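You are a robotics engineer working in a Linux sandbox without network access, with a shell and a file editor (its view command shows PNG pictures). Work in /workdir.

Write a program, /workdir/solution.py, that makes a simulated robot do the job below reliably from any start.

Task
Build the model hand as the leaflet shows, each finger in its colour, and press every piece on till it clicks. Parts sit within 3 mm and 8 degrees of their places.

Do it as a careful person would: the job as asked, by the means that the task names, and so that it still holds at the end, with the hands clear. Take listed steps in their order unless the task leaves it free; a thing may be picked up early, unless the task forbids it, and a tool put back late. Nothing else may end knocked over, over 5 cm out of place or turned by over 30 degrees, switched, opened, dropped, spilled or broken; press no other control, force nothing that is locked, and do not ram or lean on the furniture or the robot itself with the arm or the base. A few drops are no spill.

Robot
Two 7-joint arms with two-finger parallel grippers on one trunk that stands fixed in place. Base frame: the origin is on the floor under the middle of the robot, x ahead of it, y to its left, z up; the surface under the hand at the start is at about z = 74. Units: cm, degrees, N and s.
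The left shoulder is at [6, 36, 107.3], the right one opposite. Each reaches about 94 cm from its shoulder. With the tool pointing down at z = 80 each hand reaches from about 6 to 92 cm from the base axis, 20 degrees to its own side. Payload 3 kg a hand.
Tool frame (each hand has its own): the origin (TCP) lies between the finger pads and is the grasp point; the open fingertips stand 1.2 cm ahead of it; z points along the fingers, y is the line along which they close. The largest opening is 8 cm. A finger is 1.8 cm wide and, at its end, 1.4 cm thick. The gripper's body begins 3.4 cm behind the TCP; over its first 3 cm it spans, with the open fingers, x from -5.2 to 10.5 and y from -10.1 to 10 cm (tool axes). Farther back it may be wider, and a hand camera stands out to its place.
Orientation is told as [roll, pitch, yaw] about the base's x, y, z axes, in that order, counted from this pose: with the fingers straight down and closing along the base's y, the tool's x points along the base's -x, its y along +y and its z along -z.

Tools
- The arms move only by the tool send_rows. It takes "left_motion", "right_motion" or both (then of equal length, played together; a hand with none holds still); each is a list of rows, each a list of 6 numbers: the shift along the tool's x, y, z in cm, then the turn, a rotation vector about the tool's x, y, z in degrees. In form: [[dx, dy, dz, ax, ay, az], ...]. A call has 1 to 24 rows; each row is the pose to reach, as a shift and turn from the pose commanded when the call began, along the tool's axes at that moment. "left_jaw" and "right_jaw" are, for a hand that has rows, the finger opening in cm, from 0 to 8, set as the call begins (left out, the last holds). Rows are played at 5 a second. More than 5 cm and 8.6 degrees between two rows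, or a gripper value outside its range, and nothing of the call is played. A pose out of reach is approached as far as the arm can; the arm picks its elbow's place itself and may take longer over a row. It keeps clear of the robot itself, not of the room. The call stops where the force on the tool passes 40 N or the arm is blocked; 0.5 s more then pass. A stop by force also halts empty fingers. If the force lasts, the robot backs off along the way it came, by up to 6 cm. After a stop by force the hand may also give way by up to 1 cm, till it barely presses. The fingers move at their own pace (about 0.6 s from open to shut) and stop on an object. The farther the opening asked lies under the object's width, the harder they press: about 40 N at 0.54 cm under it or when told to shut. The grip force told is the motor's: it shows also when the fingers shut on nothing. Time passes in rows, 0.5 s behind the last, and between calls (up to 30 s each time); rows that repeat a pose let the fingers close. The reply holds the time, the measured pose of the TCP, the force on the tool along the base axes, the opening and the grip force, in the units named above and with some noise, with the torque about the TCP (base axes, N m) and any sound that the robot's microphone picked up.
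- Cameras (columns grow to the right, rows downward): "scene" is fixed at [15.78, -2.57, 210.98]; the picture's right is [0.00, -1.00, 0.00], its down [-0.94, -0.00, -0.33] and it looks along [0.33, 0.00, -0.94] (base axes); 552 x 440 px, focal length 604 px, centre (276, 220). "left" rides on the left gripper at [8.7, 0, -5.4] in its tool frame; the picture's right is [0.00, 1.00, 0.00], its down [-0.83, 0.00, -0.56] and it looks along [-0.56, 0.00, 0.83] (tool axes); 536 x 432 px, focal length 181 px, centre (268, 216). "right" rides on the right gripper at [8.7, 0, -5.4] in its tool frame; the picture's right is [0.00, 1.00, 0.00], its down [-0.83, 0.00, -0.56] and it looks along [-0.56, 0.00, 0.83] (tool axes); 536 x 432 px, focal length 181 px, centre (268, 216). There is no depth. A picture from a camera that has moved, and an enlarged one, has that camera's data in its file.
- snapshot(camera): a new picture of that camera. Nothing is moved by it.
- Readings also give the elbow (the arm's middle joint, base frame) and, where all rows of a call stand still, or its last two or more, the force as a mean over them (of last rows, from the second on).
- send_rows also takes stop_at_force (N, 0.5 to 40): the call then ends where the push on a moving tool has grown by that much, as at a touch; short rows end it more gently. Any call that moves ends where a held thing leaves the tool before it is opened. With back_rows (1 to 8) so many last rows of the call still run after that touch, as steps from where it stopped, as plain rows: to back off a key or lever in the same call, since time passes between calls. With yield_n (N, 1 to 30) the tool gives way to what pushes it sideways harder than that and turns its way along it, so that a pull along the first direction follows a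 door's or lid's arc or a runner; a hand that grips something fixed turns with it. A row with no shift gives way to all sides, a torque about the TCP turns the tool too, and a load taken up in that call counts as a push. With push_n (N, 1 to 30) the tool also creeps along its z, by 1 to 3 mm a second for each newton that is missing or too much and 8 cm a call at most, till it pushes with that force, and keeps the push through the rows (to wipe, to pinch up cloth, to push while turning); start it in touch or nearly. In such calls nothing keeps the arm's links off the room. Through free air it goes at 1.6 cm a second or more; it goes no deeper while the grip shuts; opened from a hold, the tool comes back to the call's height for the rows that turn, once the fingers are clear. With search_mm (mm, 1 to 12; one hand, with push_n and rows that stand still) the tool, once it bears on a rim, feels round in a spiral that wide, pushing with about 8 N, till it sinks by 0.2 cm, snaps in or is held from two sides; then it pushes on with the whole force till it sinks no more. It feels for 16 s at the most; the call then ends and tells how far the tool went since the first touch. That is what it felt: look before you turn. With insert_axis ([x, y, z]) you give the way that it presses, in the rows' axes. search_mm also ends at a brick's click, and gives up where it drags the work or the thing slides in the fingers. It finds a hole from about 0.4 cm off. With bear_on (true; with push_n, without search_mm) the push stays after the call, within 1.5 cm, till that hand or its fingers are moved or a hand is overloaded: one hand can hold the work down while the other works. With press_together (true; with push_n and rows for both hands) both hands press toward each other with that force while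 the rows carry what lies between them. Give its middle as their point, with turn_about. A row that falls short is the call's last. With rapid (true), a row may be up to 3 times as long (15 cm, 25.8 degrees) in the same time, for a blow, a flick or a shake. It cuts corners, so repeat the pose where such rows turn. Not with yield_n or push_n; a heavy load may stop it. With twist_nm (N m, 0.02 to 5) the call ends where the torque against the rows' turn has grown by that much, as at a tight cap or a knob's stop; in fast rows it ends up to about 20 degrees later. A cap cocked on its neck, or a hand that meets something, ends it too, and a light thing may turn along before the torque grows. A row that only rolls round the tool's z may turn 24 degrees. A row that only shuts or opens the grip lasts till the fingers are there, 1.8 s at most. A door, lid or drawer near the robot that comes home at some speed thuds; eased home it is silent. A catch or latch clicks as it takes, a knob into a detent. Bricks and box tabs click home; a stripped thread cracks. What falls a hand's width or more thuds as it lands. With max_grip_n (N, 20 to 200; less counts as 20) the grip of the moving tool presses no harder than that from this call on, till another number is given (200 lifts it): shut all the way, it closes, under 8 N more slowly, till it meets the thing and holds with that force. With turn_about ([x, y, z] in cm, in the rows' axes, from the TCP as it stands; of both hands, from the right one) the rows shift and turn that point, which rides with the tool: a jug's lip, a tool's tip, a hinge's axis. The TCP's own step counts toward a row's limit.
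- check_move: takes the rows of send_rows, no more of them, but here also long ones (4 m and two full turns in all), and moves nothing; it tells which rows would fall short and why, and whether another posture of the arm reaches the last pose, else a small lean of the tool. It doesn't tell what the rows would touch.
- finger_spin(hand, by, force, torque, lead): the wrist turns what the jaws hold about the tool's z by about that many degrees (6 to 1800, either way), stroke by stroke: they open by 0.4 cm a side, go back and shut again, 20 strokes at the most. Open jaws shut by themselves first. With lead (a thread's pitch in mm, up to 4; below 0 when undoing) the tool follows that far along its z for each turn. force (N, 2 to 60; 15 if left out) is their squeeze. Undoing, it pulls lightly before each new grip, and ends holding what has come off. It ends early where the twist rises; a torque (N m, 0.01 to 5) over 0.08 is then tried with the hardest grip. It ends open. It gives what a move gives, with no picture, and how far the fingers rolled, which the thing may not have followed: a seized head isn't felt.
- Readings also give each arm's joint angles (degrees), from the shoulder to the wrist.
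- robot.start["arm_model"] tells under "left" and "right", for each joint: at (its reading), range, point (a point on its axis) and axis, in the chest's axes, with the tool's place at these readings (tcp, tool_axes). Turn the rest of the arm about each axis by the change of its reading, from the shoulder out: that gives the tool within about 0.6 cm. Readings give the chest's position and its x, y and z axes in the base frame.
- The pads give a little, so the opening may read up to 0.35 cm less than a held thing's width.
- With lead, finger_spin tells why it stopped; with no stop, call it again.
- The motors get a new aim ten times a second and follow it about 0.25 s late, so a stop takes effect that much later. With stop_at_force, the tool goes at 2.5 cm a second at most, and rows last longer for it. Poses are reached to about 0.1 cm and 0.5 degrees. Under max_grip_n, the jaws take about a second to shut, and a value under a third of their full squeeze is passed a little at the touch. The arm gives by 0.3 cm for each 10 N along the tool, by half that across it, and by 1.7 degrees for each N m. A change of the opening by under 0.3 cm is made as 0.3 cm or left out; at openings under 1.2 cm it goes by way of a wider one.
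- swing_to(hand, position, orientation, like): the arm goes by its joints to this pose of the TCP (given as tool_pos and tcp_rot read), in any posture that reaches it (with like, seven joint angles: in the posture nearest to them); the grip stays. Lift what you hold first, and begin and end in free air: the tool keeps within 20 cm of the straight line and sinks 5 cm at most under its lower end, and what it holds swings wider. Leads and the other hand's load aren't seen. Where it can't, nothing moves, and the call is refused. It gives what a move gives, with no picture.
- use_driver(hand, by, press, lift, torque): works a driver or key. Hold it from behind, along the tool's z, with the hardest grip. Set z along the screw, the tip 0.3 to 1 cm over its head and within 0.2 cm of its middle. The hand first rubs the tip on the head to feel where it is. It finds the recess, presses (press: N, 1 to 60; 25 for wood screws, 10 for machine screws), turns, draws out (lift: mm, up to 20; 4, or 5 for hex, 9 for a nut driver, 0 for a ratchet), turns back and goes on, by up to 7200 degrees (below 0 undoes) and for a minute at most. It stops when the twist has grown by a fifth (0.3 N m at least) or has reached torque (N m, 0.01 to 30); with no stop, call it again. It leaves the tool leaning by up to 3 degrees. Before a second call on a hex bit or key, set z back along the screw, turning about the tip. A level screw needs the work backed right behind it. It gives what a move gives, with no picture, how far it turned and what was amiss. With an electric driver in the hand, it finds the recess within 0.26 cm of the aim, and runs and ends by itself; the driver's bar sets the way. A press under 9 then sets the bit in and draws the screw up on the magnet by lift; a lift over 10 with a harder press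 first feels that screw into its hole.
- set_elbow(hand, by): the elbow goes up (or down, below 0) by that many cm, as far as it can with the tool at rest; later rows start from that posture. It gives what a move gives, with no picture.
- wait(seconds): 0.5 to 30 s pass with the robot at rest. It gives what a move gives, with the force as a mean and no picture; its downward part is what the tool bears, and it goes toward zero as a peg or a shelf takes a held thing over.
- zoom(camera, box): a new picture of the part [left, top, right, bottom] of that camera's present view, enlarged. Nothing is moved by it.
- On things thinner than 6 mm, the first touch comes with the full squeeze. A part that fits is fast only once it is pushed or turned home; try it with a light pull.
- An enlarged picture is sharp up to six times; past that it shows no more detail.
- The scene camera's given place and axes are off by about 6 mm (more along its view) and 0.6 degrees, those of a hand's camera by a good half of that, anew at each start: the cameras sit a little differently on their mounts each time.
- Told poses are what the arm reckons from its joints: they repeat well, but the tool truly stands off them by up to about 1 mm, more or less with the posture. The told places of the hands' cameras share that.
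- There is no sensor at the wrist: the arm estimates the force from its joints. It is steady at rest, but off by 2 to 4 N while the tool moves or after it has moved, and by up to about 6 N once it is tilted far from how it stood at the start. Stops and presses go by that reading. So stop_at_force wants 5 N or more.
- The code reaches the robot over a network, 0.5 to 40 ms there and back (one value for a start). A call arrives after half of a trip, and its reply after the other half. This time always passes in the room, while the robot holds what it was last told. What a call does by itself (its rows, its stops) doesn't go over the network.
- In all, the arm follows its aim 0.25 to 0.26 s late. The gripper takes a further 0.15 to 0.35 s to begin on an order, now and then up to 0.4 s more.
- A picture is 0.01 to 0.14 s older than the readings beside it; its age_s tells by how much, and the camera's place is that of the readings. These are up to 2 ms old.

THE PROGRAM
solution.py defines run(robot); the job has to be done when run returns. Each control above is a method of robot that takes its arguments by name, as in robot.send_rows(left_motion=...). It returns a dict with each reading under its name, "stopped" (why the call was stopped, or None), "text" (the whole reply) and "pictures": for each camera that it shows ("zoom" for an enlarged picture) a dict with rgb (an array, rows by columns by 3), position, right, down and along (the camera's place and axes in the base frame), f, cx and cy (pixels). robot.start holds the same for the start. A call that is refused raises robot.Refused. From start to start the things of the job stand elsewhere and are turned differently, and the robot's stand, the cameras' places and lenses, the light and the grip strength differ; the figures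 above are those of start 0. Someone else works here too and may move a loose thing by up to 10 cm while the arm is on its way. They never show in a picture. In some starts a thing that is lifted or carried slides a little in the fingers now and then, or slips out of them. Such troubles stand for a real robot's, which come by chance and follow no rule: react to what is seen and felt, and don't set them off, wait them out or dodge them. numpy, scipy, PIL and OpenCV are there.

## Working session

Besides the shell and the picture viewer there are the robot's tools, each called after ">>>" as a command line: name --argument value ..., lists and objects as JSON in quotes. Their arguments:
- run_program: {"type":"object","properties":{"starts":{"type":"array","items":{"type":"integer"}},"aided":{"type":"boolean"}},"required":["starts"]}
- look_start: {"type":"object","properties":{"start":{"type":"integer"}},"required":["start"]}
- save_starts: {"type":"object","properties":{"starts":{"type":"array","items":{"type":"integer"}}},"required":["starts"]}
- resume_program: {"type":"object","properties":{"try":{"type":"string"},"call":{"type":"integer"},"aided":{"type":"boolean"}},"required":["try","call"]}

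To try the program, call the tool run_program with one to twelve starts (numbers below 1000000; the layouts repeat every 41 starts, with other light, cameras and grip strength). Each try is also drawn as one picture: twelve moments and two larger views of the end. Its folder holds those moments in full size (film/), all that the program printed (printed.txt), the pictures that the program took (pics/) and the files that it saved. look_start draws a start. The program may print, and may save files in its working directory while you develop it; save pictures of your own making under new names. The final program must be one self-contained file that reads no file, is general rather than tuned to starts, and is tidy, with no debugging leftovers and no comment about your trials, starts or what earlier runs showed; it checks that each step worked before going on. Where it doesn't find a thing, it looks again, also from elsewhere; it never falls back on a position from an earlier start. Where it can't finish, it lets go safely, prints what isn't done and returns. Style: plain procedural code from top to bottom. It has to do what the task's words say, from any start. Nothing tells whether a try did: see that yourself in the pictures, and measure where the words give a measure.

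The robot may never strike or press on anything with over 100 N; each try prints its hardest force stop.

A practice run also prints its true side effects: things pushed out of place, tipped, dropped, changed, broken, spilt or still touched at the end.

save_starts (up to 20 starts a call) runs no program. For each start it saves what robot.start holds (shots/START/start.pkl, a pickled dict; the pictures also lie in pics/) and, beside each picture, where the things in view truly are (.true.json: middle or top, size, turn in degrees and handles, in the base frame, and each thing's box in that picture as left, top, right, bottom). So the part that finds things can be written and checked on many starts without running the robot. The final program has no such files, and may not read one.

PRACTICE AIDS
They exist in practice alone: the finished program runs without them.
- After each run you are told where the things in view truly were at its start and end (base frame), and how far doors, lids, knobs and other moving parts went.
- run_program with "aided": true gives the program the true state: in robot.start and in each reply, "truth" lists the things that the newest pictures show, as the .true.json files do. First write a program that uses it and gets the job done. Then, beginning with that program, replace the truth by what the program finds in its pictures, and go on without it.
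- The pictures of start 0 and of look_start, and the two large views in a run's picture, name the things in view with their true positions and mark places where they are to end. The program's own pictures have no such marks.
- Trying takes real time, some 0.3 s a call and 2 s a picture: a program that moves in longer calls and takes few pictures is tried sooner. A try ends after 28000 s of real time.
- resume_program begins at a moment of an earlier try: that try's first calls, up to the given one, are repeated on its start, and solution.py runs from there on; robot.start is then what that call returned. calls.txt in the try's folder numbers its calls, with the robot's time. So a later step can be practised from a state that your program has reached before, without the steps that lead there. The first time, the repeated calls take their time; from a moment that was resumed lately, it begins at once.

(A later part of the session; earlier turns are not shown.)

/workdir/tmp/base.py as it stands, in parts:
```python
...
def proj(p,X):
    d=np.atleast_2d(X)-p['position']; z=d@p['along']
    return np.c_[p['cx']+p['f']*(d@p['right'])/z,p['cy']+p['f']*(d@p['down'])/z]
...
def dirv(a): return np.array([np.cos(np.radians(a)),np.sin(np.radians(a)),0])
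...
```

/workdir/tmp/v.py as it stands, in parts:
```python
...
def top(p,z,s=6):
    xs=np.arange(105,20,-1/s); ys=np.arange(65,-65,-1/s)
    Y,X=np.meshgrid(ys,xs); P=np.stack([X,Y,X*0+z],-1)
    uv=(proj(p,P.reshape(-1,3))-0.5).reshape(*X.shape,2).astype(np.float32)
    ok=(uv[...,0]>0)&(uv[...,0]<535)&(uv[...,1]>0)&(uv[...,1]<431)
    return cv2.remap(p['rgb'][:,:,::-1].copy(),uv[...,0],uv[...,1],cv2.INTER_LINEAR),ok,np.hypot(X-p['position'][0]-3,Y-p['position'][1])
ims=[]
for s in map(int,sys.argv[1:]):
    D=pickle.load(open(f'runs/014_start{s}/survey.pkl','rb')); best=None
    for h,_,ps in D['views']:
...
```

View /workdir/tmp/a.png

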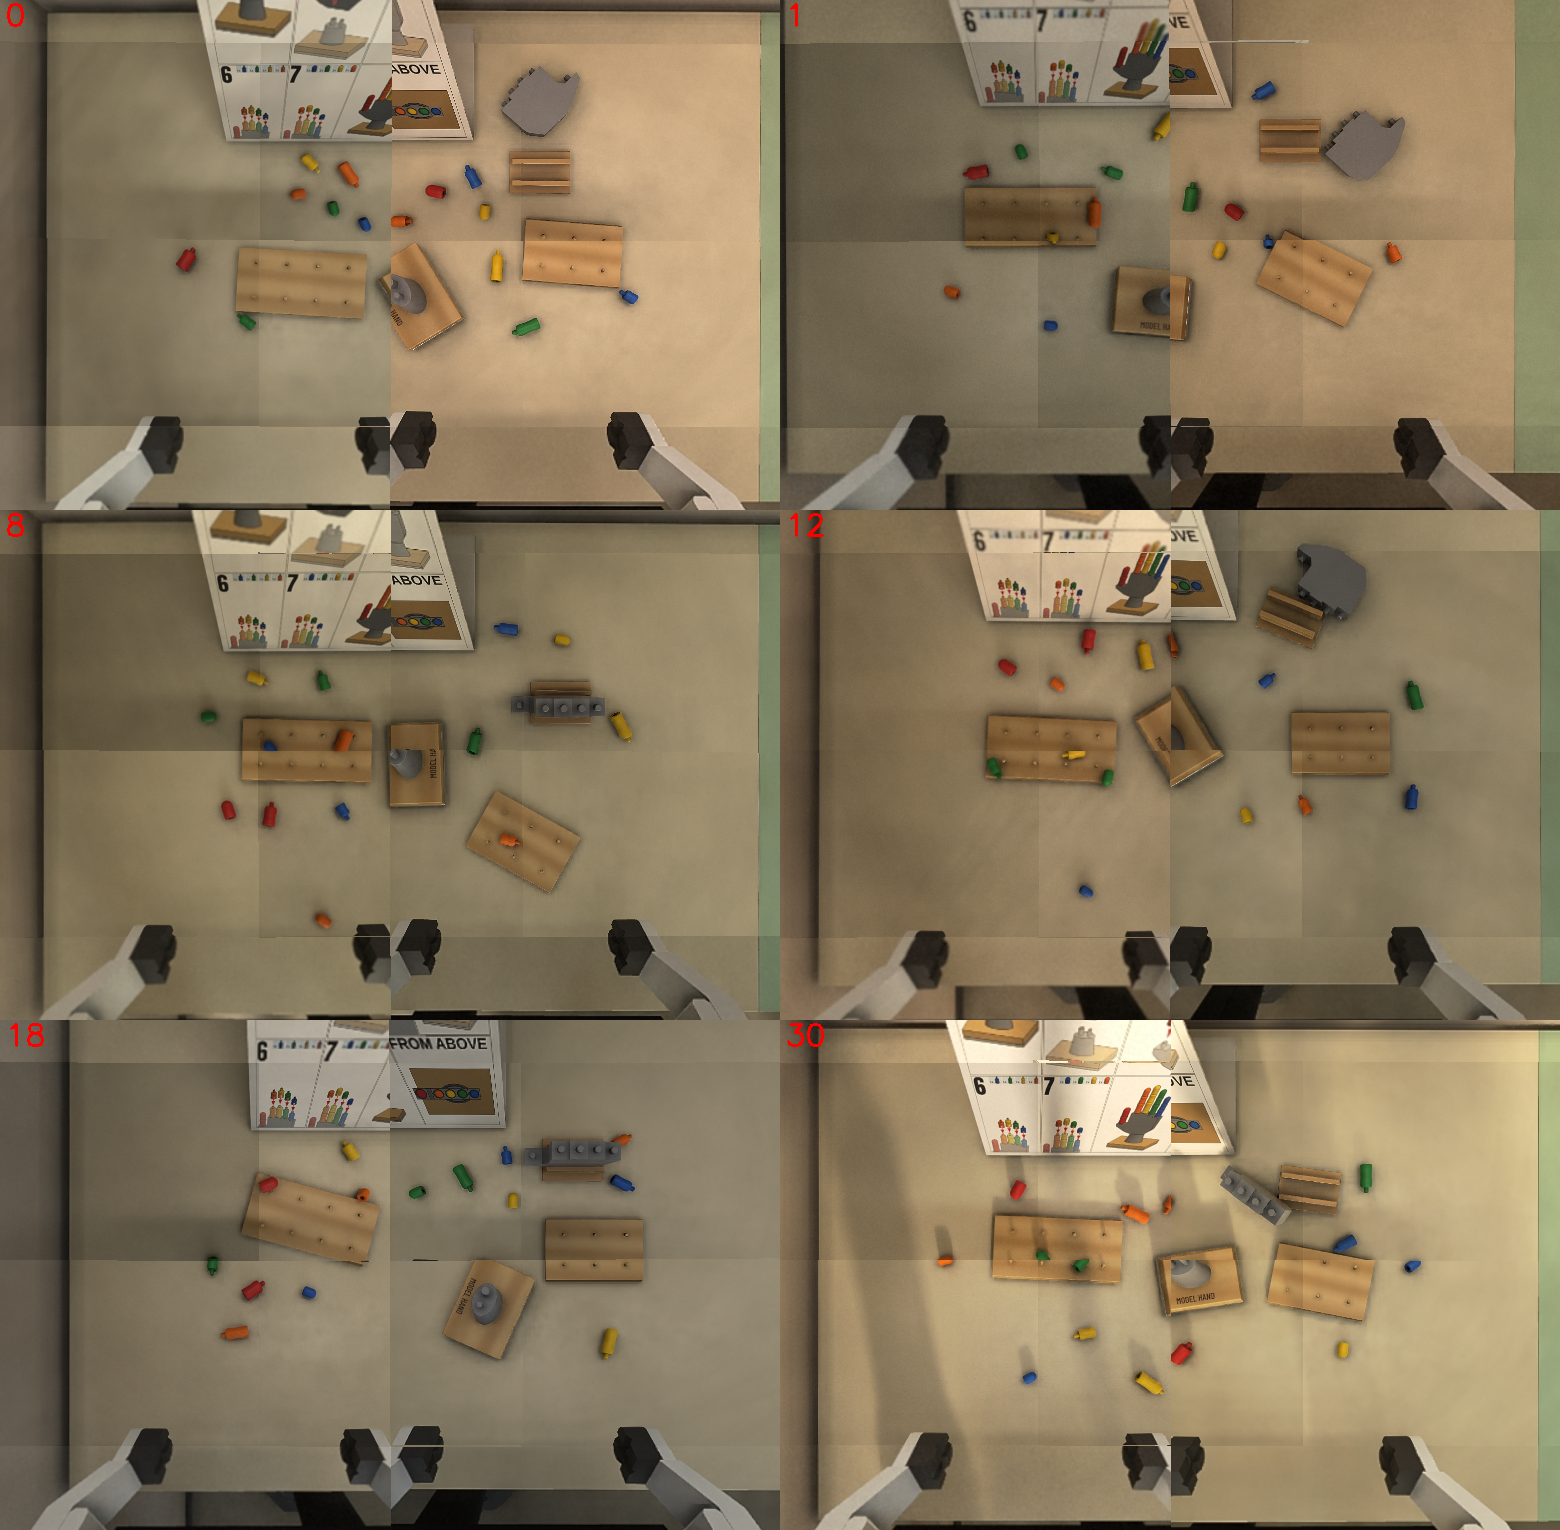

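```bash
cd /workdir; cat > tmp/w.py <<'E'
import pickle,cv2,numpy as np,sys
sys.path.insert(0,'tmp')
from base import *
d=pickle.load(open('runs/014_start0/survey.pkl','rb'))
T=d['truth']; ims=[]; out={}
for h,n,S_,p in d['close']:
    t=T[n]; c=np.array(t['centre']); a=dirv(t['yaw']-90); b=np.cross(Z,a)
    s=100
    # rectify on the plane through the axis
    def rect(c,a,b):
        u=np.arange(-3*s,3*s)/s; v=np.arange(-1.4*s,1.4*s)/s
        U,V=np.meshgrid(u,v); P=c+U[...,None]*a+V[...,None]*b
        uv=(proj(p,P.reshape(-1,3))-0.5).reshape(*U.shape,2).astype(np.float32)
        return cv2.remap(p['rgb'],uv[...,0],uv[...,1],cv2.INTER_LINEAR,borderMode=cv2.BORDER_REPLICATE)
    def mask(im):
        f=np.log(im.astype(float)+6); ch=np.dstack([f[...,0]-f[...,1],f[...,2]-f[...,1]]); ch-=np.median(ch[:10].reshape(-1,2),0)
        m=(np.linalg.norm(ch,axis=2)>0.48).astype(np.uint8); k,l,st,_=cv2.connectedComponentsWithStats(m); return l==1+np.argmax(st[1:,4])
    c0=c.copy()
    for it in range(4):
        im=rect(c,a,b); m=mask(im); cols=np.nonzero(m.any(0))[0]; mid=np.array([np.nonzero(m[:,j])[0].mean() for j in cols[12:-12]])
        k=np.polyfit((cols[12:-12]-3*s)/s,(mid-1.4*s)/s,1)
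        c=c+b*k[1]+a*((cols[0]+cols[-1])/2-3*s)/s; a=a+b*k[0]; a/=np.linalg.norm(a); b=np.cross(Z,a)
    im=rect(c,a,b); m=mask(im); cols=np.nonzero(m.any(0))[0]; r=m.sum(0)[cols]/s/2
    out[n]=r
    print(h[0],n[:14].ljust(14),t['size'],'off',(c-c0)[:2].round(2),'L %.2f'%(len(cols)/s),' '.join('%d'%(x*100) for x in r[10::20]))
    ims.append(cv2.resize(im[:,:,::-1],None,fx=.5,fy=.5,interpolation=cv2.INTER_AREA))
ims+= [ims[0]*0]*2
cv2.imwrite('tmp/a.png',np.vstack([np.hstack(ims[i:i+4]) for i in range(0,16,4)]))
E
python tmp/w.py
```

```text
r red finger tip [2.0, 1.9, 3.0] off [-0.16  0.13] L 3.03 91 97 97 97 97 97 98 98 97 97 97 93 86 71 45
r orange finger  [1.8, 1.8, 3.2] off [-0.18  0.13] L 3.29 79 88 86 85 83 82 79 81 84 87 83 76 30 30 30 30
r yellow knuckle [2.0, 1.9, 4.9] off [-0.18  0.08] L 5.05 85 95 95 93 91 90 89 89 88 88 87 87 88 89 91 92 93 95 96 89 82 37 37 37 37
r yellow finger  [1.7, 1.6, 2.5] off [-0.14  0.05] L 2.51 75 81 81 81 81 82 81 81 81 78 70 53 9
r green knuckle  [2.0, 1.9, 4.6] off [-0.16  0.05] L 4.74 86 96 95 92 91 89 89 88 88 87 86 87 89 91 92 94 95 93 85 37 37 37 37 27
r blue knuckle j [1.9, 1.8, 3.9] off [-0.17  0.09] L 4.00 81 90 89 87 85 84 83 82 82 83 85 87 89 89 82 53 36 36 36 33
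r blue finger jo [1.7, 1.7, 2.9] off [-0.15  0.04] L 2.97 75 83 81 80 78 76 77 81 82 74 30 29 30 30 24
l red knuckle jo [2.2, 2.1, 3.9] off [0.68 1.02] L 6.00 140 140 140 140 140 140 124 121 121 121 121 121 121 121 120 118 116 114 112 113 117 140 140 140 140 140 140 140 140 140
l orange knuckle [2.0, 1.9, 4.5] off [-0.24 -0.61] L 4.61 85 95 93 92 90 89 88 87 87 86 86 88 89 91 93 94 95 87 72 36 36 36 33
l orange finger  [1.7, 1.6, 2.4] off [-0.25 -0.61] L 2.39 74 81 81 81 81 80 80 81 78 73 61 35
l yellow finger  [1.8, 1.8, 3.5] off [-0.21 -0.63] L 3.56 78 87 85 84 82 81 80 79 81 83 86 85 78 32 30 30 30 22
l green finger j [1.8, 1.8, 3.3] off [-0.32 -0.65] L 3.37 77 86 85 83 82 80 79 80 82 85 86 79 30 29 29 29 25
l green finger t [1.7, 1.6, 2.4] off [-0.26 -0.6 ] L 2.37 74 80 80 80 79 80 80 79 78 72 58 31
l blue finger ti [1.6, 1.5, 2.2] off [-0.22 -0.64] L 2.17 71 76 76 76 76 76 76 74 69 56 30
```

View /workdir/tmp/a.png

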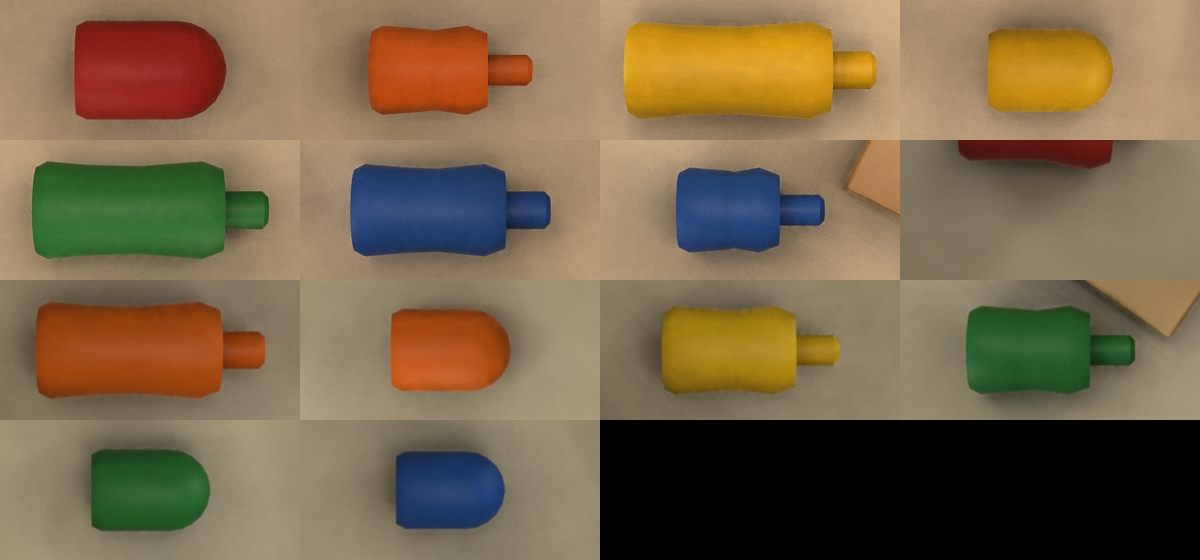

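```bash
cd /workdir; cat > tmp/w.py <<'E'
import pickle,cv2,numpy as np,sys
sys.path.insert(0,'tmp')
from base import *
def chroma(rgb,b=1.0):
    f=np.log(cv2.GaussianBlur(rgb.astype(np.float32),(0,0),b)+6); return np.dstack([f[...,0]-f[...,1],f[...,2]-f[...,1]])
ims=[]
for s in map(int,sys.argv[1:]):
    D=pickle.load(open(f'runs/014_start{s}/survey.pkl','rb')); row=[]
    for k,j in ((2,2),(2,1),(3,2),(3,1)):
        h,_,ps=D['views'][k]
        ref=np.median(chroma(D['views'][k-2][2][0]['rgb'])[140:250,130:400].reshape(-1,2),0)
        c=chroma(ps[j]['rgb'])-ref
        g=c@np.array([-0.45,0.89]); o=c@np.array([0.89,0.45])
        im=np.dstack([128+g*500,128-np.abs(o)*300,128-g*500]).clip(0,255).astype(np.uint8)
        im=cv2.resize(im,None,fx=.7,fy=.7,interpolation=cv2.INTER_AREA); cv2.putText(im,str(s),(5,25),0,1,(255,255,255),2); row.append(im)
    ims.append(np.hstack(row[::-1]))
cv2.imwrite('tmp/a.png',np.vstack(ims))
E
python tmp/w.py 0 12 30 7 31
```

```text
(no output)
```

View /workdir/tmp/a.png

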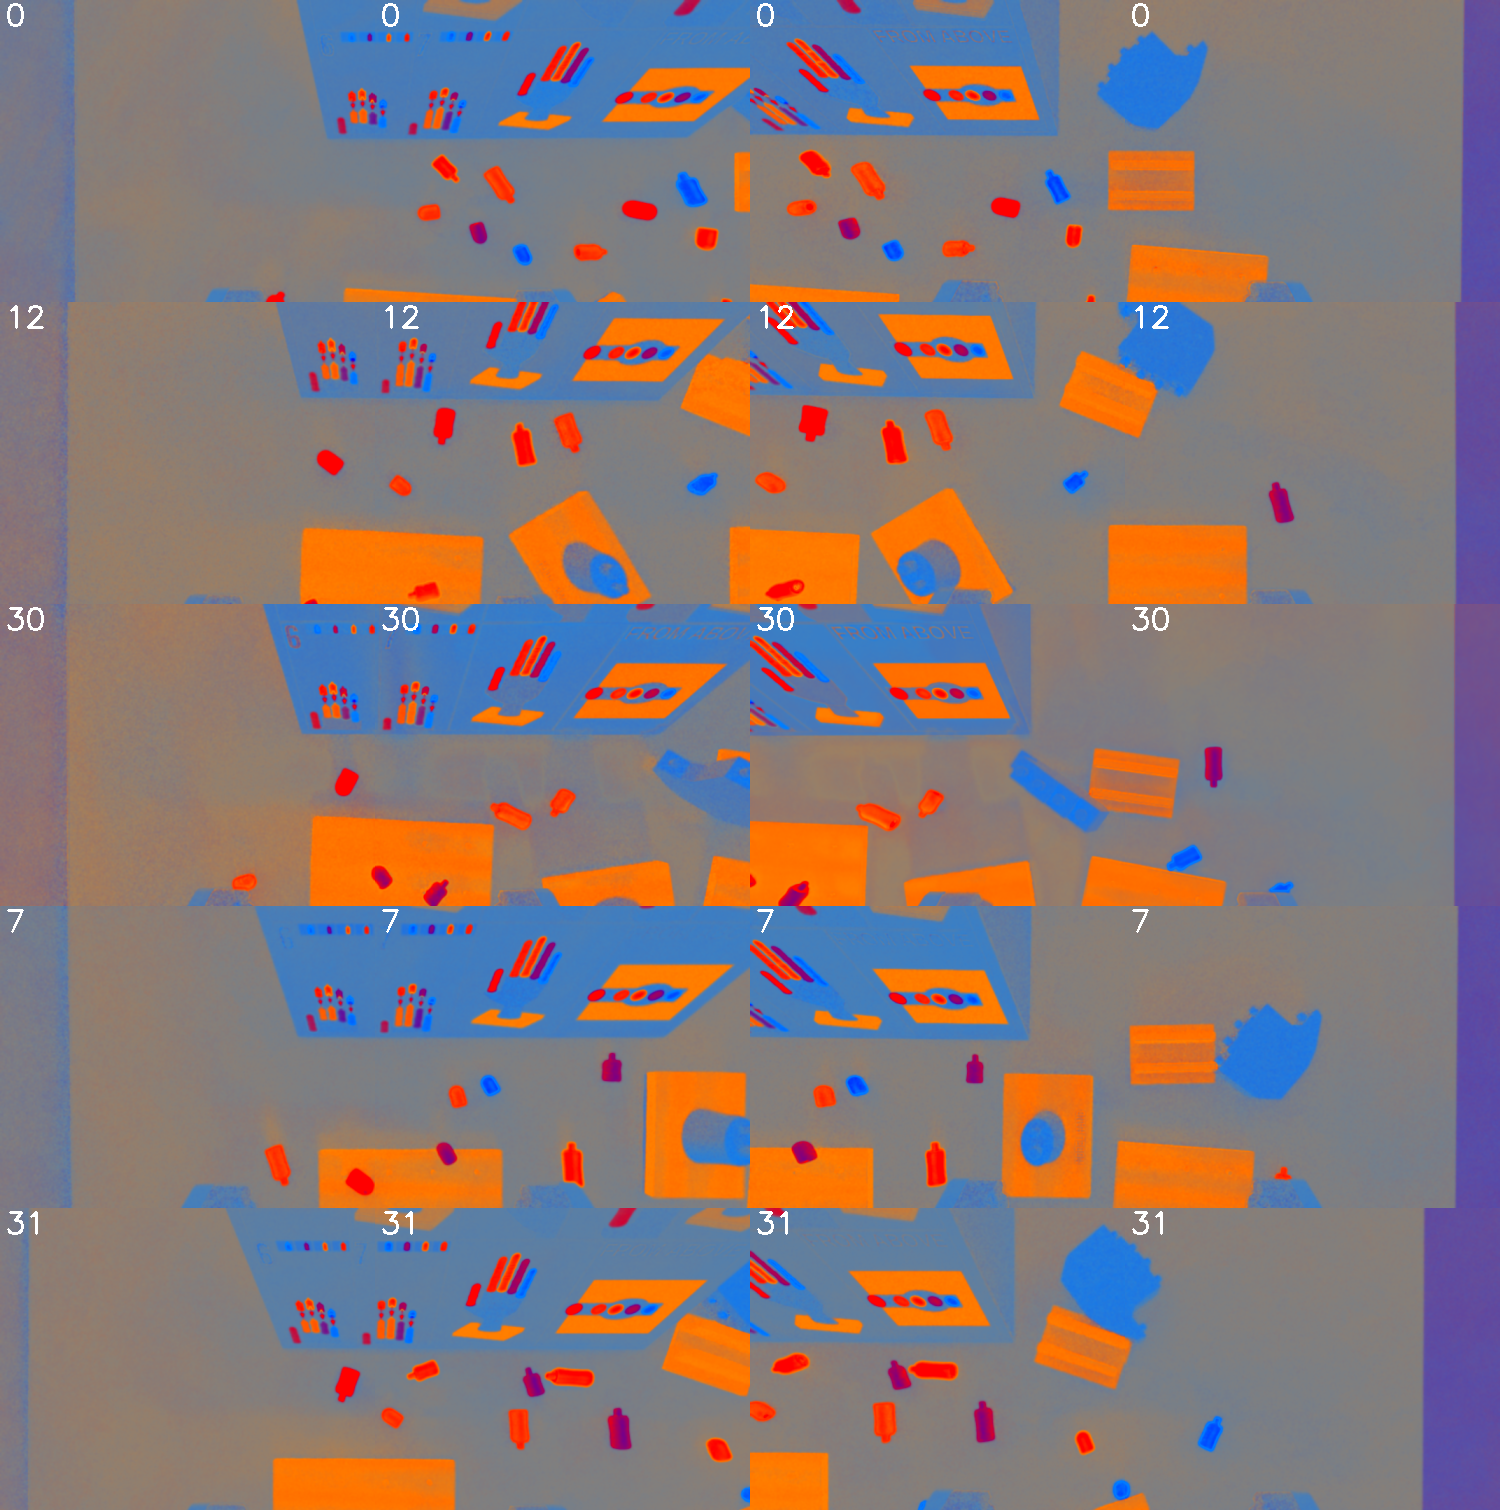

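```bash
mkdir -p /workdir/dev; cd /workdir; cat > dev/p1_models.py <<'E'
"""Builds the model hand: palm on the stand, then thumb, knuckles, middle joints and tips.

Units are cm and degrees. A pose is a 4 x 4 matrix, a shape a list of convex
parts (arrays of corners), and the room a map of heights over the table.
"""
import re

import cv2
import numpy as np
from scipy import ndimage
from scipy.spatial.transform import Rotation

# ---------------------------------------------------------------- the kit

TABLE = 74.0
SIDE = {'left': 1, 'right': -1}
OTHER = {'left': 'right', 'right': 'left'}

# (colour, kind): radius, length of the body, radius of the peg on top; in the leaflet's order.
PIECES = {
    ('red', 'knuckle'): (1.10, 3.1, 0.375), ('red', 'tip'): (1.00, 3.0, 0),
    ('orange', 'knuckle'): (0.98, 3.7, 0.375), ('yellow', 'knuckle'): (0.98, 4.1, 0.375),
    ('green', 'knuckle'): (0.98, 3.8, 0.375), ('blue', 'knuckle'): (0.93, 3.1, 0.375),
    ('orange', 'middle'): (0.90, 2.4, 0.3), ('yellow', 'middle'): (0.90, 2.7, 0.3),
    ('green', 'middle'): (0.90, 2.5, 0.3), ('blue', 'middle'): (0.85, 2.1, 0.3),
    ('orange', 'tip'): (0.83, 2.4, 0), ('yellow', 'tip'): (0.83, 2.5, 0),
    ('green', 'tip'): (0.83, 2.4, 0), ('blue', 'tip'): (0.78, 2.2, 0),
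}
PEG = 0.8
# The palm's frame: origin under the wrist, x from the thumb to the little finger, z up.
PALM_PEGS = {'red': (-6.8, 3.6), 'orange': (-3.45, 8.4), 'yellow': (-1.15, 8.7),
             'green': (1.15, 8.4), 'blue': (3.45, 7.7)}
PALM_FACES = [
    [(-2.4, 0), (2.45, 0), (3.9, 1.8), (4.25, 2.55), (4.6, 7.7), (-4.6, 7.7), (-4.6, 0.75)],
    [(-4.5, 0.7), (-7.7, 2.5), (-7.9, 2.75), (-8.0, 3.6), (-4.5, 3.6)],
    [(-5.4, 3.55), (-4.6, 4.6), (-4.0, 4.6), (-4.0, 3.55)],
    [(-4.6, 7.0), (-4.6, 8.4), (2.3, 8.4), (2.3, 7.0)],
    [(-2.3, 8.0), (-2.3, 8.7), (0, 8.7), (0, 8.0)],
]
PALM_MIDDLE = np.array([-0.7, 0, 4.5])
STUMP_TOP = 6.2


# ---------------------------------------------------------------- poses and shapes

def unit(v):
    return np.asarray(v, float) / np.linalg.norm(v)


def heading(v):
    return np.degrees(np.arctan2(v[1], v[0]))


def wrap(angle):
    return (angle + 180) % 360 - 180


def shift(x=0.0, y=0.0, z=0.0):
    T = np.eye(4)
    T[:3, 3] = x, y, z
    return T


def turn(x=0.0, y=0.0, z=0.0):
    """The pose that turns by this rotation vector."""
    T = np.eye(4)
    T[:3, :3] = cv2.Rodrigues(np.radians([x, y, z], dtype=float))[0]
    return T


def turn_of(T):
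    return Rotation.from_matrix(T[:3, :3]).as_rotvec(degrees=True)


def apply(T, points):
    return np.asarray(points) @ T[:3, :3].T + T[:3, 3]


def placed(T, shape):
    return [apply(T, part) for part in shape]


DOWN = turn(y=180)


def tool_pose(point, yaw, pitch=0.0):
    """Fingers closing level; with pitch > 0 they point along yaw, the camera underneath."""
    return shift(*point) @ turn(z=yaw) @ turn(y=-pitch) @ DOWN


def box(x0, x1, y0, y1, z0, z1):
    return np.array([(x, y, z) for x in (x0, x1) for y in (y0, y1) for z in (z0, z1)], float)


def turned(profile, x=0.0, y=0.0):
    """A round convex part with an upright axis, from its (height, radius) profile."""
    a = np.radians(np.arange(0, 360, 18))
    return np.vstack([np.c_[x + r * np.cos(a), y + r * np.sin(a), z + 0 * a] for z, r in profile])


def peg(x, z, radius, length=PEG):
    return turned([(z - 0.3, radius), (z + length - 0.1, radius), (z + length, radius - 0.1)], x)


def piece_shape(radius, length, peg_radius):
    """A finger piece, its socket at the origin and its axis along z."""
    foot = [(0, 0.87 * radius), (0.2, radius)]
    if not peg_radius:
        dome = [(length - radius + radius * np.sin(a), radius * np.cos(a)) for a in np.radians(range(0, 91, 15))]
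        return [turned(foot + dome)]
    waist = length / 2
    return [turned(foot + [(waist + 0.05, 0.9 * radius)]),
            turned([(waist - 0.05, 0.9 * radius), (length - 0.4, radius), (length, 0.85 * radius)]),
            peg(0, length, peg_radius)]


SHAPES = {name: piece_shape(*sizes) for name, sizes in PIECES.items()}
SHAPES['palm'] = ([np.array([(x, y, z) for x, z in face for y in (-1.2, 1.2)]) for face in PALM_FACES]
                  + [peg(x, z, 0.45) for x, z in PALM_PEGS.values()])
# The stand has the palm's axes: the thick peg is on the thumb's side, at -x.
STAND_BASE = [box(-7, 7, -5, 5, 0, 2)]
STUMP = [np.vstack([turned([(2, 1)]) * (3.0, 2.1, 1), turned([(STUMP_TOP, 1)]) * (2.4, 1.5, 1)]),
         peg(-1, STUMP_TOP, 0.6, 1.4), peg(1, STUMP_TOP, 0.4, 1.4)]
SHAPES['stand'] = STAND_BASE + STUMP


def finger_shape(gap, sweep=0.0):
    """Both fingers in the tool frame; sweep adds the room that each crosses as it shuts."""
    inner, outer = gap / 2 - sweep, gap / 2
    finger = np.vstack([box(-0.9, 0.9, inner, outer + 1.4, 1.2, 1.2), box(-1.05, 1.05, inner, outer + 2.6, -3.4, -3.4)])
    return [finger, finger * (1, -1, 1)]


GRIPPER_BODY = [box(-1.9, 1.9, -10.1, 10.1, -9.5, -3.4), box(-5.2, -1.9, -1.6, 1.6, -8.5, -5.0),
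                box(7.5, 11.0, -1.8, 1.8, -8.7, -5.1), box(1.9, 9.0, -1.2, 1.2, -10.5, -7.0),
                box(-4.4, 4.4, -4.4, 4.4, -16.0, -10.5)]
E
cat > dev/p2_see.py <<'E'


# ---------------------------------------------------------------- pictures

# Colour sectors about the table's own colour: from, to (degrees) and the least saturation.
HUES = {'red': (-22, 45, 0.45), 'orange': (-69, -22, 0.58), 'yellow': (-110, -69, 0.58),
        'green': (-200, -110, 0.40), 'blue': (80, 160, 0.48)}


def project(view, points):
    """Pixel places and depths of points."""
    p = (points - view['eye']) @ view['axes'].T
    depth = np.maximum(p[..., 2], 0.5)
    return view['centre'] + view['f'] * p[..., :2] / depth[..., None], depth


def on_level(view, pixels, z):
    """Where the rays through these pixels meet the level z."""
    pixels = np.asarray(pixels, float)
    rays = np.concatenate([(pixels - view['centre']) / view['f'], np.ones_like(pixels[..., :1])], -1) @ view['axes']
    return view['eye'] + rays * (z - view['eye'][2]) / np.minimum(rays[..., 2:], -0.02)


def sample(image, pixels, outside=0):
    pixels = np.asarray(pixels, np.float32)
    return cv2.remap(image, pixels[..., 0], pixels[..., 1], cv2.INTER_LINEAR, borderValue=outside)


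def silhouette(view, parts):
    mask = np.zeros(view['light'].shape, np.uint8)
    for part in parts:
        corners = np.clip(project(view, part)[0], -3e4, 3e4) * 16
        cv2.fillConvexPoly(mask, cv2.convexHull(corners.astype(np.int32)), 1, shift=4)
    return mask


def make_view(picture, tool, gap, camera):
    """A picture with its corrected camera, its colours against the table's, and what the gripper leaves open."""
    mend = tool @ camera['mend'] @ np.linalg.inv(tool)
    colour = np.log(cv2.GaussianBlur(picture['rgb'].astype(np.float32), (0, 0), 0.8) + 6)
    view = {'eye': apply(mend, picture['position']), 'f': picture['f'],
            'axes': np.array([picture['right'], picture['down'], picture['along']]) @ mend[:3, :3].T,
            'centre': np.array([picture['cx'], picture['cy']]) - 0.5,
            'light': colour.mean(2), 'chroma': colour[..., [0, 2]] - colour[..., [1]] - camera['table'], 'scores': {}}
    gripper = silhouette(view, placed(tool, finger_shape(gap) + GRIPPER_BODY[:1]))
    view['open'] = (ndimage.distance_transform_edt(1 - gripper) > view['f'] / 100 if gripper.any()
                    else np.ones_like(gripper)).astype(np.float32)
    return view


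def colour_scores(view, colour):
    """Per pixel: how much it has this colour (-1 to 1), and whether it tells anything (0 or 1)."""
    if colour not in view['scores']:
        red, blue = view['chroma'][..., 0], view['chroma'][..., 1]
        known = view['open']
        if colour in HUES:
            first, last, least = HUES[colour]
            inside = (np.degrees(np.arctan2(blue, red)) - first) % 360 < last - first
            score = np.where(inside, (np.hypot(red, blue) - least) / 0.2, -1)
        else:
            coolness = 0.89 * blue - 0.45 * red
            score = (coolness - 0.075) / 0.05 if colour == 'grey' else (-coolness - 0.13) / 0.08
            covered = np.max([colour_scores(view, hue)[0] for hue in HUES], 0) > 0
            if colour == 'wood':
                covered |= colour_scores(view, 'grey')[0] > 0.5
            known = known * (1 - cv2.dilate(covered.astype(np.uint8), np.ones((5, 5))))
        view['scores'][colour] = np.clip(score, -1, 1).astype(np.float32), known.astype(np.float32)
    return view['scores'][colour]


def outline(view, parts, count=160):
    """Points along the silhouette of these parts, with their outward directions in the picture."""
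    starts, ends = [], []
    for part in parts:
        hull = part[cv2.convexHull(project(view, part)[0].astype(np.float32), returnPoints=False)[:, 0]]
        starts.append(hull)
        ends.append(np.roll(hull, -1, 0))
    starts, ends = np.vstack(starts), np.vstack(ends)
    runs = project(view, ends)[0] - project(view, starts)[0]
    lengths = np.linalg.norm(runs, axis=1) + 1e-9
    total = np.cumsum(lengths)
    along = np.arange(0.3, total[-1], max(1.5, total[-1] / count / len(parts) ** 0.5))
    i = np.searchsorted(total, along)
    points = ends[i] + (starts[i] - ends[i]) * ((total[i] - along) / lengths[i])[:, None]
    normals = runs[i][:, ::-1] * (1, -1) / lengths[i][:, None]
    if len(parts) > 1 and len(points):
        free = sample(silhouette(view, parts), [project(view, points)[0] + 2 * normals])[0] == 0
        points, normals = points[free], normals[free]
    return points, normals


def edge_offsets(view, colour, pixels, normals, reach):
    """How far along each normal the colour ends (pixels), and how sure that is."""
    step = max(0.5, reach / 24)
    width = int(max(3, round(0.25 * reach / step)))
    offsets = step * np.arange(-round(reach / step) - width, round(reach / step) + width + 1)
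    lines = pixels[:, None] + offsets[:, None] * normals[:, None]
    score, known = (sample(image, lines) for image in colour_scores(view, colour))
    mean = ndimage.uniform_filter1d(score * known, width, axis=1)
    half = width // 2 + 1
    before, after = score[:, half - 1:-half], score[:, half:1 - half]
    strength = np.minimum(mean[:, :1 - 2 * half], -mean[:, 2 * half - 1:]) * ((before > 0) & (after <= 0))
    strength *= ndimage.minimum_filter1d(known, 3, axis=1)[:, half:1 - half] > 0.5
    at = offsets[half - 1:-half] + step * before / np.maximum(before - after, 1e-6) * (strength > 0)
    best = np.argmax(strength * np.exp(-(at / reach) ** 2), 1)
    rows = np.arange(len(best))
    return at[rows, best], np.clip(2 * strength[rows, best], 0, 1)


def fit(T, shapes, views, spread, reaches=(0.8, 0.5, 0.3, 0.2, 0.1)):
    """Moves the pose T till the outlines of shapes {colour: parts} lie on the edges in the views.

    spread is how far T may be off: cm along and degrees about the base's axes. Each
    view may also be off sideways a little, as its camera is.
    """
    middle = np.vstack([part for parts in shapes.values() for part in parts]).mean(0)
    prior = np.r_[spread[:3], np.radians(spread[3:]), np.ones(2 * len(views))] ** -2.0
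    gone = np.zeros(len(prior))
    for reach in reaches:
        centre = apply(T, middle)
        normal, pull = np.diag(prior), -prior * gone
        for k, view in enumerate(views):
            own = slice(6 + 2 * k, 8 + 2 * k)
            for colour, parts in shapes.items():
                points, normals = outline(view, placed(T, parts))
                if len(points) < 4:
                    continue
                pixels, depth = project(view, points)
                pixel = depth.mean() / view['f']
                play = 0.03 + 0.003 * depth.mean()
                slip = normals @ gone[own] * play
                offsets, sure = edge_offsets(view, colour, pixels + normals * (slip / pixel)[:, None], normals,
                                             max(2.0, reach / pixel))
                errors = offsets * depth / view['f']
                slant = (normals * (pixels - view['centre'])).sum(1) / view['f']
                push = normals @ view['axes'][:2] - slant[:, None] * view['axes'][2]
                J = np.zeros((len(points), len(prior)))
                J[:, :3], J[:, 3:6], J[:, own] = push, np.cross(points - centre, push), normals * play
                weight = sure / (1 + (errors / max(0.4 * reach, pixel)) ** 2) / (0.015 + pixel) ** 2 * 40 / max(40, len(points))
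                normal += J.T @ (J * weight[:, None])
                pull += J.T @ (errors * weight)
        step = np.linalg.solve(normal, pull)
        gone += step
        T = shift(*(centre + step[:3])) @ turn(*np.degrees(step[3:6])) @ shift(*-centre) @ T
    return T


def match(T, shapes, views):
    """The area (cm2) in which the shapes have their colour less that in which they don't, and its share of what shows."""
    good = shown = 0.0
    for view in views:
        for colour, parts in shapes.items():
            parts = placed(T, parts)
            mask = silhouette(view, parts) > 0
            score, known = colour_scores(view, colour)
            pixel = (project(view, parts[0])[1].mean() / view['f']) ** 2
            good += pixel * (np.clip(2 * score[mask], -1, 1) * known[mask]).sum()
            shown += pixel * known[mask].sum()
    return good, good / max(shown, 1.0)
E
cat > dev/lib.py <<'E'
import glob,pickle,sys,time,json,os
src=''.join(open(f).read() for f in sorted(glob.glob('/workdir/dev/p[0-9]_*.py')))
exec(compile(src,'sol','exec'),globals())
np.set_printoptions(precision=2,suppress=True,linewidth=170)
def rd_pose(S_,h):
    T=np.eye(4); T[:3,:3]=Rotation.from_euler('xyz',S_[h+'_tcp_rot'],degrees=True).as_matrix(); T=T@DOWN; T[:3,3]=S_[h+'_tool_pos']; return T
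def tname(n):
    w=n.split(); return {'wrist':'stand','printed':'palm'}.get(w[0]) or (w[0],'knuckle' if w[1]=='knuckle' else 'tip' if w[2]=='tip' else 'middle')
def true_piece(t):
    n=tname(t['name']); L=PIECES[n][1]+(PEG if PIECES[n][2] else 0)
    return shift(*t['centre'])@turn(z=t['yaw']-90)@turn(y=t['tilt'])@shift(z=-L/2)
def draw(view,rgb,items,col=(255,0,255)):
    im=np.ascontiguousarray(rgb[:,:,::-1]).copy()
    for parts in items:
        P,_=outline(view,parts,600)
        if len(P):
            for u in project(view,P)[0]:
                if abs(u).max()<2000: cv2.circle(im,(int(round(u[0])),int(round(u[1]))),0,col,-1)
    return im
def mont(ims,cols,out='tmp/a.png',sc=1):
    ims=[cv2.resize(i,None,fx=sc,fy=sc,interpolation=cv2.INTER_AREA) if sc!=1 else i for i in ims]
    while len(ims)%cols: ims.append(ims[0]*0)
    cv2.imwrite('/workdir/'+out,np.vstack([np.hstack(ims[i:i+cols]) for i in range(0,len(ims),cols)]))
E
cat > tmp/cal.py <<'E'
exec(open('/workdir/dev/lib.py').read())
# true camera mends from the pieces' true places
OUT={}
for s in (0,1,3,5,7,8,12,14,18,24,30,31):
    D=pickle.load(open(f'runs/014_start{s}/survey.pkl','rb'))
    P={tname(n):true_piece(t) for n,t in D['truth'].items() if isinstance(tname(n),tuple) and abs(t['tilt']-90)<3}
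    for h in ('left','right'):
        shots=[(rd_pose(S_,h),p) for hh,S_,ps in D['views'] if hh==h for p in ps[1:]]+[(rd_pose(S_,h),p) for hh,n,S_,p in D['close'] if hh==h]
        cam={'mend':np.eye(4),'table':np.zeros(2,np.float32)}
        tool,p=[(rd_pose(S_,h),ps[0]) for hh,S_,ps in D['views'] if hh==h][0]
        cam['table']=np.median(make_view(p,tool,8,cam)['chroma'][140:250,130:400].reshape(-1,2),0)
        mount=apply(np.linalg.inv(tool),p['position'])
        views=[make_view(p,t,8,cam) for t,p in shots]
        for reach in (1.0,0.8,0.5,0.3,0.2,0.2):
            Js=[];es=[];ws=[]
            for (tool,p),v in zip(shots,views):
                m=tool@cam['mend']@np.linalg.inv(tool); v['eye']=apply(m,p['position']); v['axes']=np.array([p['right'],p['down'],p['along']])@m[:3,:3].T
                for n,T in P.items():
                    u=project(v,T[:3,3])[0]
                    if not(0<u[0]<536 and 0<u[1]<432): continue
                    pts,nr=outline(v,placed(T,SHAPES[n]),40); px,d=project(v,pts)
                    o,su=edge_offsets(v,n[0],px,nr,max(2,reach*v['f']/d.mean())); e=o*d/v['f']
                    g=nr@v['axes'][:2]-((nr*(px-v['centre'])).sum(1)/v['f'])[:,None]*v['axes'][2]
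                    g=g@tool[:3,:3]; X=apply(np.linalg.inv(tool),pts)-mount
                    Js.append(-np.c_[g,np.cross(X,g)]); es.append(e); ws.append(su/(1+(e/(0.4*reach))**2))
            J=np.vstack(Js);e=np.concatenate(es);w=np.concatenate(ws)
            st=np.linalg.solve(J.T@(J*w[:,None])+1e-3*np.eye(6),J.T@(e*w))
            cam['mend']=shift(*(mount+st[:3]))@turn(*np.degrees(st[3:]))@shift(*-mount)@cam['mend']
        print(s,h[0],'mount',mount,'f %.1f'%shots[0][1]['f'],'d',apply(cam['mend'],mount)-mount,'rot',turn_of(cam['mend']),'rms %.3f'%np.sqrt((w*e*e).sum()/w.sum()),'tab',cam['table'])
        OUT[s,h]=cam
pickle.dump(OUT,open('tmp/cal.pkl','wb'))
E
time python tmp/cal.py
```

```text
0 l mount [ 8.68  0.08 -5.32] f 453.0 d [ 0.39 -0.45 -0.12] rot [0.48 0.06 0.25] rms 0.057 tab [ 0.09 -0.23]
0 r mount [ 8.54  0.04 -5.37] f 453.0 d [0.22 0.04 0.03] rot [ 0.03 -0.11 -0.3 ] rms 0.043 tab [ 0.17 -0.25]
1 l mount [ 8.62 -0.08 -5.41] f 453.0 d [-0.49  0.09  0.64] rot [ 0.39 -0.23  0.3 ] rms 0.062 tab [ 0.09 -0.21]
1 r mount [ 8.7  -0.1  -5.28] f 453.0 d [-0.   -0.01  0.43] rot [ 0.   -0.3  -0.04] rms 0.048 tab [ 0.18 -0.29]
3 l mount [ 8.63  0.06 -5.35] f 453.0 d [-0.51  0.16  0.01] rot [-0.13  0.43  0.22] rms 0.048 tab [ 0.11 -0.22]
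3 r mount [ 8.61 -0.03 -5.39] f 453.0 d [0.41 0.13 0.42] rot [-0.26  0.08  0.17] rms 0.060 tab [ 0.1  -0.22]
5 l mount [ 8.59 -0.07 -5.33] f 453.0 d [0.28 0.14 0.04] rot [0.56 0.18 0.55] rms 0.057 tab [ 0.1  -0.24]
5 r mount [ 8.72 -0.09 -5.31] f 453.0 d [ 0.24  0.45 -0.13] rot [-0.11 -0.33  0.24] rms 0.057 tab [ 0.09 -0.26]
7 l mount [ 8.71  0.07 -5.28] f 453.0 d [-0.36 -0.29  0.29] rot [ 0.17 -0.21  0.53] rms 0.063 tab [ 0.06 -0.15]
7 r mount [ 8.59  0.03 -5.37] f 453.0 d [ 0.07 -0.03 -0.18] rot [ 0.08 -0.04 -0.14] rms 0.048 tab [ 0.08 -0.17]
8 l mount [ 8.57  0.02 -5.38] f 453.0 d [ 0.37 -0.1   0.17] rot [ 0.4  -0.17  0.37] rms 0.061 tab [ 0.11 -0.27]
8 r mount [ 8.61 -0.09 -5.35] f 453.0 d [ 0.32 -0.16 -0.34] rot [-0.11  0.09 -0.39] rms 0.043 tab [ 0.1  -0.25]
12 l mount [ 8.61  0.07 -5.35] f 453.0 d [0.49 0.06 0.26] rot [-0.05  0.12  0.03] rms 0.064 tab [ 0.14 -0.27]
12 r mount [ 8.57 -0.07 -5.36] f 453.0 d [-0.04  0.24  0.26] rot [ 0.01  0.33 -0.14] rms 0.053 tab [ 0.1  -0.24]
14 l mount [ 8.58 -0.09 -5.37] f 453.0 d [ 0.27  0.07 -0.61] rot [0.68 0.38 0.06] rms 0.055 tab [ 0.12 -0.29]
14 r mount [ 8.74 -0.03 -5.25] f 453.0 d [-0.15 -0.21 -0.54] rot [-0.68  0.57 -0.3 ] rms 0.065 tab [ 0.1  -0.25]
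18 l mount [ 8.53 -0.01 -5.38] f 453.0 d [ 0.39  0.23 -0.26] rot [ 0.01 -0.12 -0.05] rms 0.057 tab [ 0.09 -0.19]
18 r mount [ 8.67 -0.12 -5.32] f 453.0 d [-0.84 -0.41 -0.68] rot [-0.17  1.32 -0.2 ] rms 0.048 tab [ 0.08 -0.18]
24 l mount [ 8.7   0.01 -5.27] f 453.0 d [-0.19 -0.15  0.  ] rot [-0.    0.04 -0.1 ] rms 0.053 tab [ 0.03 -0.17]
24 r mount [ 8.6   0.06 -5.34] f 453.0 d [ 0.44 -0.27  0.06] rot [-0.22 -0.62 -0.03] rms 0.051 tab [ 0.08 -0.19]
30 l mount [ 8.68 -0.05 -5.3 ] f 453.0 d [0.51 0.05 0.08] rot [-0.05 -0.56 -0.33] rms 0.055 tab [ 0.11 -0.25]
30 r mount [ 8.72  0.08 -5.3 ] f 453.0 d [0.12 0.34 0.22] rot [-0.24 -0.22 -0.11] rms 0.049 tab [ 0.1  -0.28]
31 l mount [ 8.69 -0.03 -5.28] f 453.0 d [0.07 0.06 0.11] rot [0.57 0.67 0.21] rms 0.065 tab [ 0.06 -0.15]
31 r mount [ 8.67  0.08 -5.31] f 453.0 d [-0.77 -0.04 -0.19] rot [ 0.05  1.19 -0.28] rms 0.068 tab [ 0.13 -0.15]
real	0m4.570s
user	0m3.827s
sys	0m0.456s
```

```bash
cd /workdir; cat > tmp/w.py <<'E'
exec(open('/workdir/dev/lib.py').read())
for s in (0,1,3,18,31):
    D=pickle.load(open(f'runs/014_start{s}/survey.pkl','rb')); st=D['start']
    for h in ('left','right'):
        out=[]
        for S_,p in [(st,st['pictures'][h])]+[(S_,ps[0]) for hh,S_,ps in D['views'] if hh==h]:
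            T=rd_pose(S_,h); A=np.array([p['right'],p['down'],p['along']])@T[:3,:3]
            out.append(str(apply(np.linalg.inv(T),p['position']))+' %.2f f%.1f'%(np.degrees(np.arctan2(-A[2,0],A[2,2])),p['f']))
        print(s,h[0],*out)
    print(st['chest position'],[ (p['position'],p['age_s']) for p in D['views'][0][2]])
CAL=pickle.load(open('tmp/cal.pkl','rb')); ims=[]
for s,h in ((0,'left'),(1,'right')):
    D=pickle.load(open(f'runs/014_start{s}/survey.pkl','rb')); S_,ps=D['fingers'][h]; T=rd_pose(S_,h)
    for p in ps:
        v=make_view(p,T,8,CAL[s,h]); im=draw(v,p['rgb'],[placed(T,finger_shape(8))]); ims.append(im)
    p=[ps[0] for hh,S_,ps in D['views'] if hh==h][0]; v=make_view(p,T,8,CAL[s,h]); ims.append(draw(v,p['rgb'],[placed(T,finger_shape(8)+GRIPPER_BODY[:1])]))
mont(ims,3)
E
python tmp/w.py
```

```text
0 l [ 8.61 -0.09 -5.33] 34.17 f181.4 [ 8.68  0.08 -5.32] 34.28 f181.4 [ 8.66  0.14 -5.29] 34.25 f181.4
0 r [ 8.77  0.   -5.29] 34.22 f181.4 [ 8.54  0.04 -5.37] 34.22 f181.4 [ 8.55  0.04 -5.37] 34.25 f181.4
[0.01, 0.01, 107.29] [(array([ 47.9 , -22.02, 111.89]), 0.029), (array([ 47.91, -22.01, 111.9 ]), 0.025), (array([ 47.91, -22.  , 111.9 ]), 0.032)]
1 l [ 8.74  0.05 -5.31] 34.20 f181.4 [ 8.62 -0.08 -5.41] 34.24 f181.4 [ 8.57 -0.1  -5.39] 34.20 f181.4
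1 r [ 8.58  0.08 -5.33] 34.19 f181.4 [ 8.7  -0.1  -5.28] 34.21 f181.4 [ 8.71 -0.09 -5.25] 34.22 f181.4
[0.0, -0.01, 107.31] [(array([ 48.07, -21.92, 111.89]), 0.034), (array([ 48.07, -21.92, 111.89]), 0.051), (array([ 48.07, -21.91, 111.9 ]), 0.035)]
3 l [ 8.68 -0.04 -5.33] 34.24 f181.4 [ 8.63  0.06 -5.35] 34.18 f181.4 [ 8.61  0.05 -5.33] 34.23 f181.4
3 r [ 8.7   0.06 -5.34] 34.17 f181.4 [ 8.61 -0.03 -5.39] 34.18 f181.4 [ 8.59 -0.03 -5.39] 34.14 f181.4
[0.02, -0.01, 107.29] [(array([ 47.95, -21.97, 111.91]), 0.037), (array([ 47.95, -21.97, 111.91]), 0.023), (array([ 47.95, -21.96, 111.92]), 0.033)]
18 l [ 8.77  0.03 -5.31] 34.25 f181.4 [ 8.53 -0.01 -5.38] 34.25 f181.4 [ 8.57 -0.03 -5.39] 34.17 f181.4
18 r [ 8.62  0.11 -5.33] 34.29 f181.4 [ 8.67 -0.12 -5.32] 34.12 f181.4 [ 8.68 -0.1  -5.29] 34.22 f181.4
[0.02, 0.01, 107.31] [(array([ 48.07, -21.9 , 111.88]), 0.022), (array([ 48.07, -21.89, 111.89]), 0.042), (array([ 48.07, -21.89, 111.89]), 0.029)]
31 l [ 8.62  0.04 -5.31] 34.20 f181.4 [ 8.69 -0.03 -5.28] 34.30 f181.4 [ 8.71 -0.04 -5.29] 34.22 f181.4
31 r [ 8.66 -0.06 -5.36] 34.15 f181.4 [ 8.67  0.08 -5.31] 34.32 f181.4 [ 8.66  0.08 -5.31] 34.30 f181.4
[0.01, 0.0, 107.3] [(array([ 47.97, -22.1 , 111.91]), 0.102), (array([ 47.97, -22.1 , 111.91]), 0.112), (array([ 47.97, -22.1 , 111.91]), 0.088)]
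```

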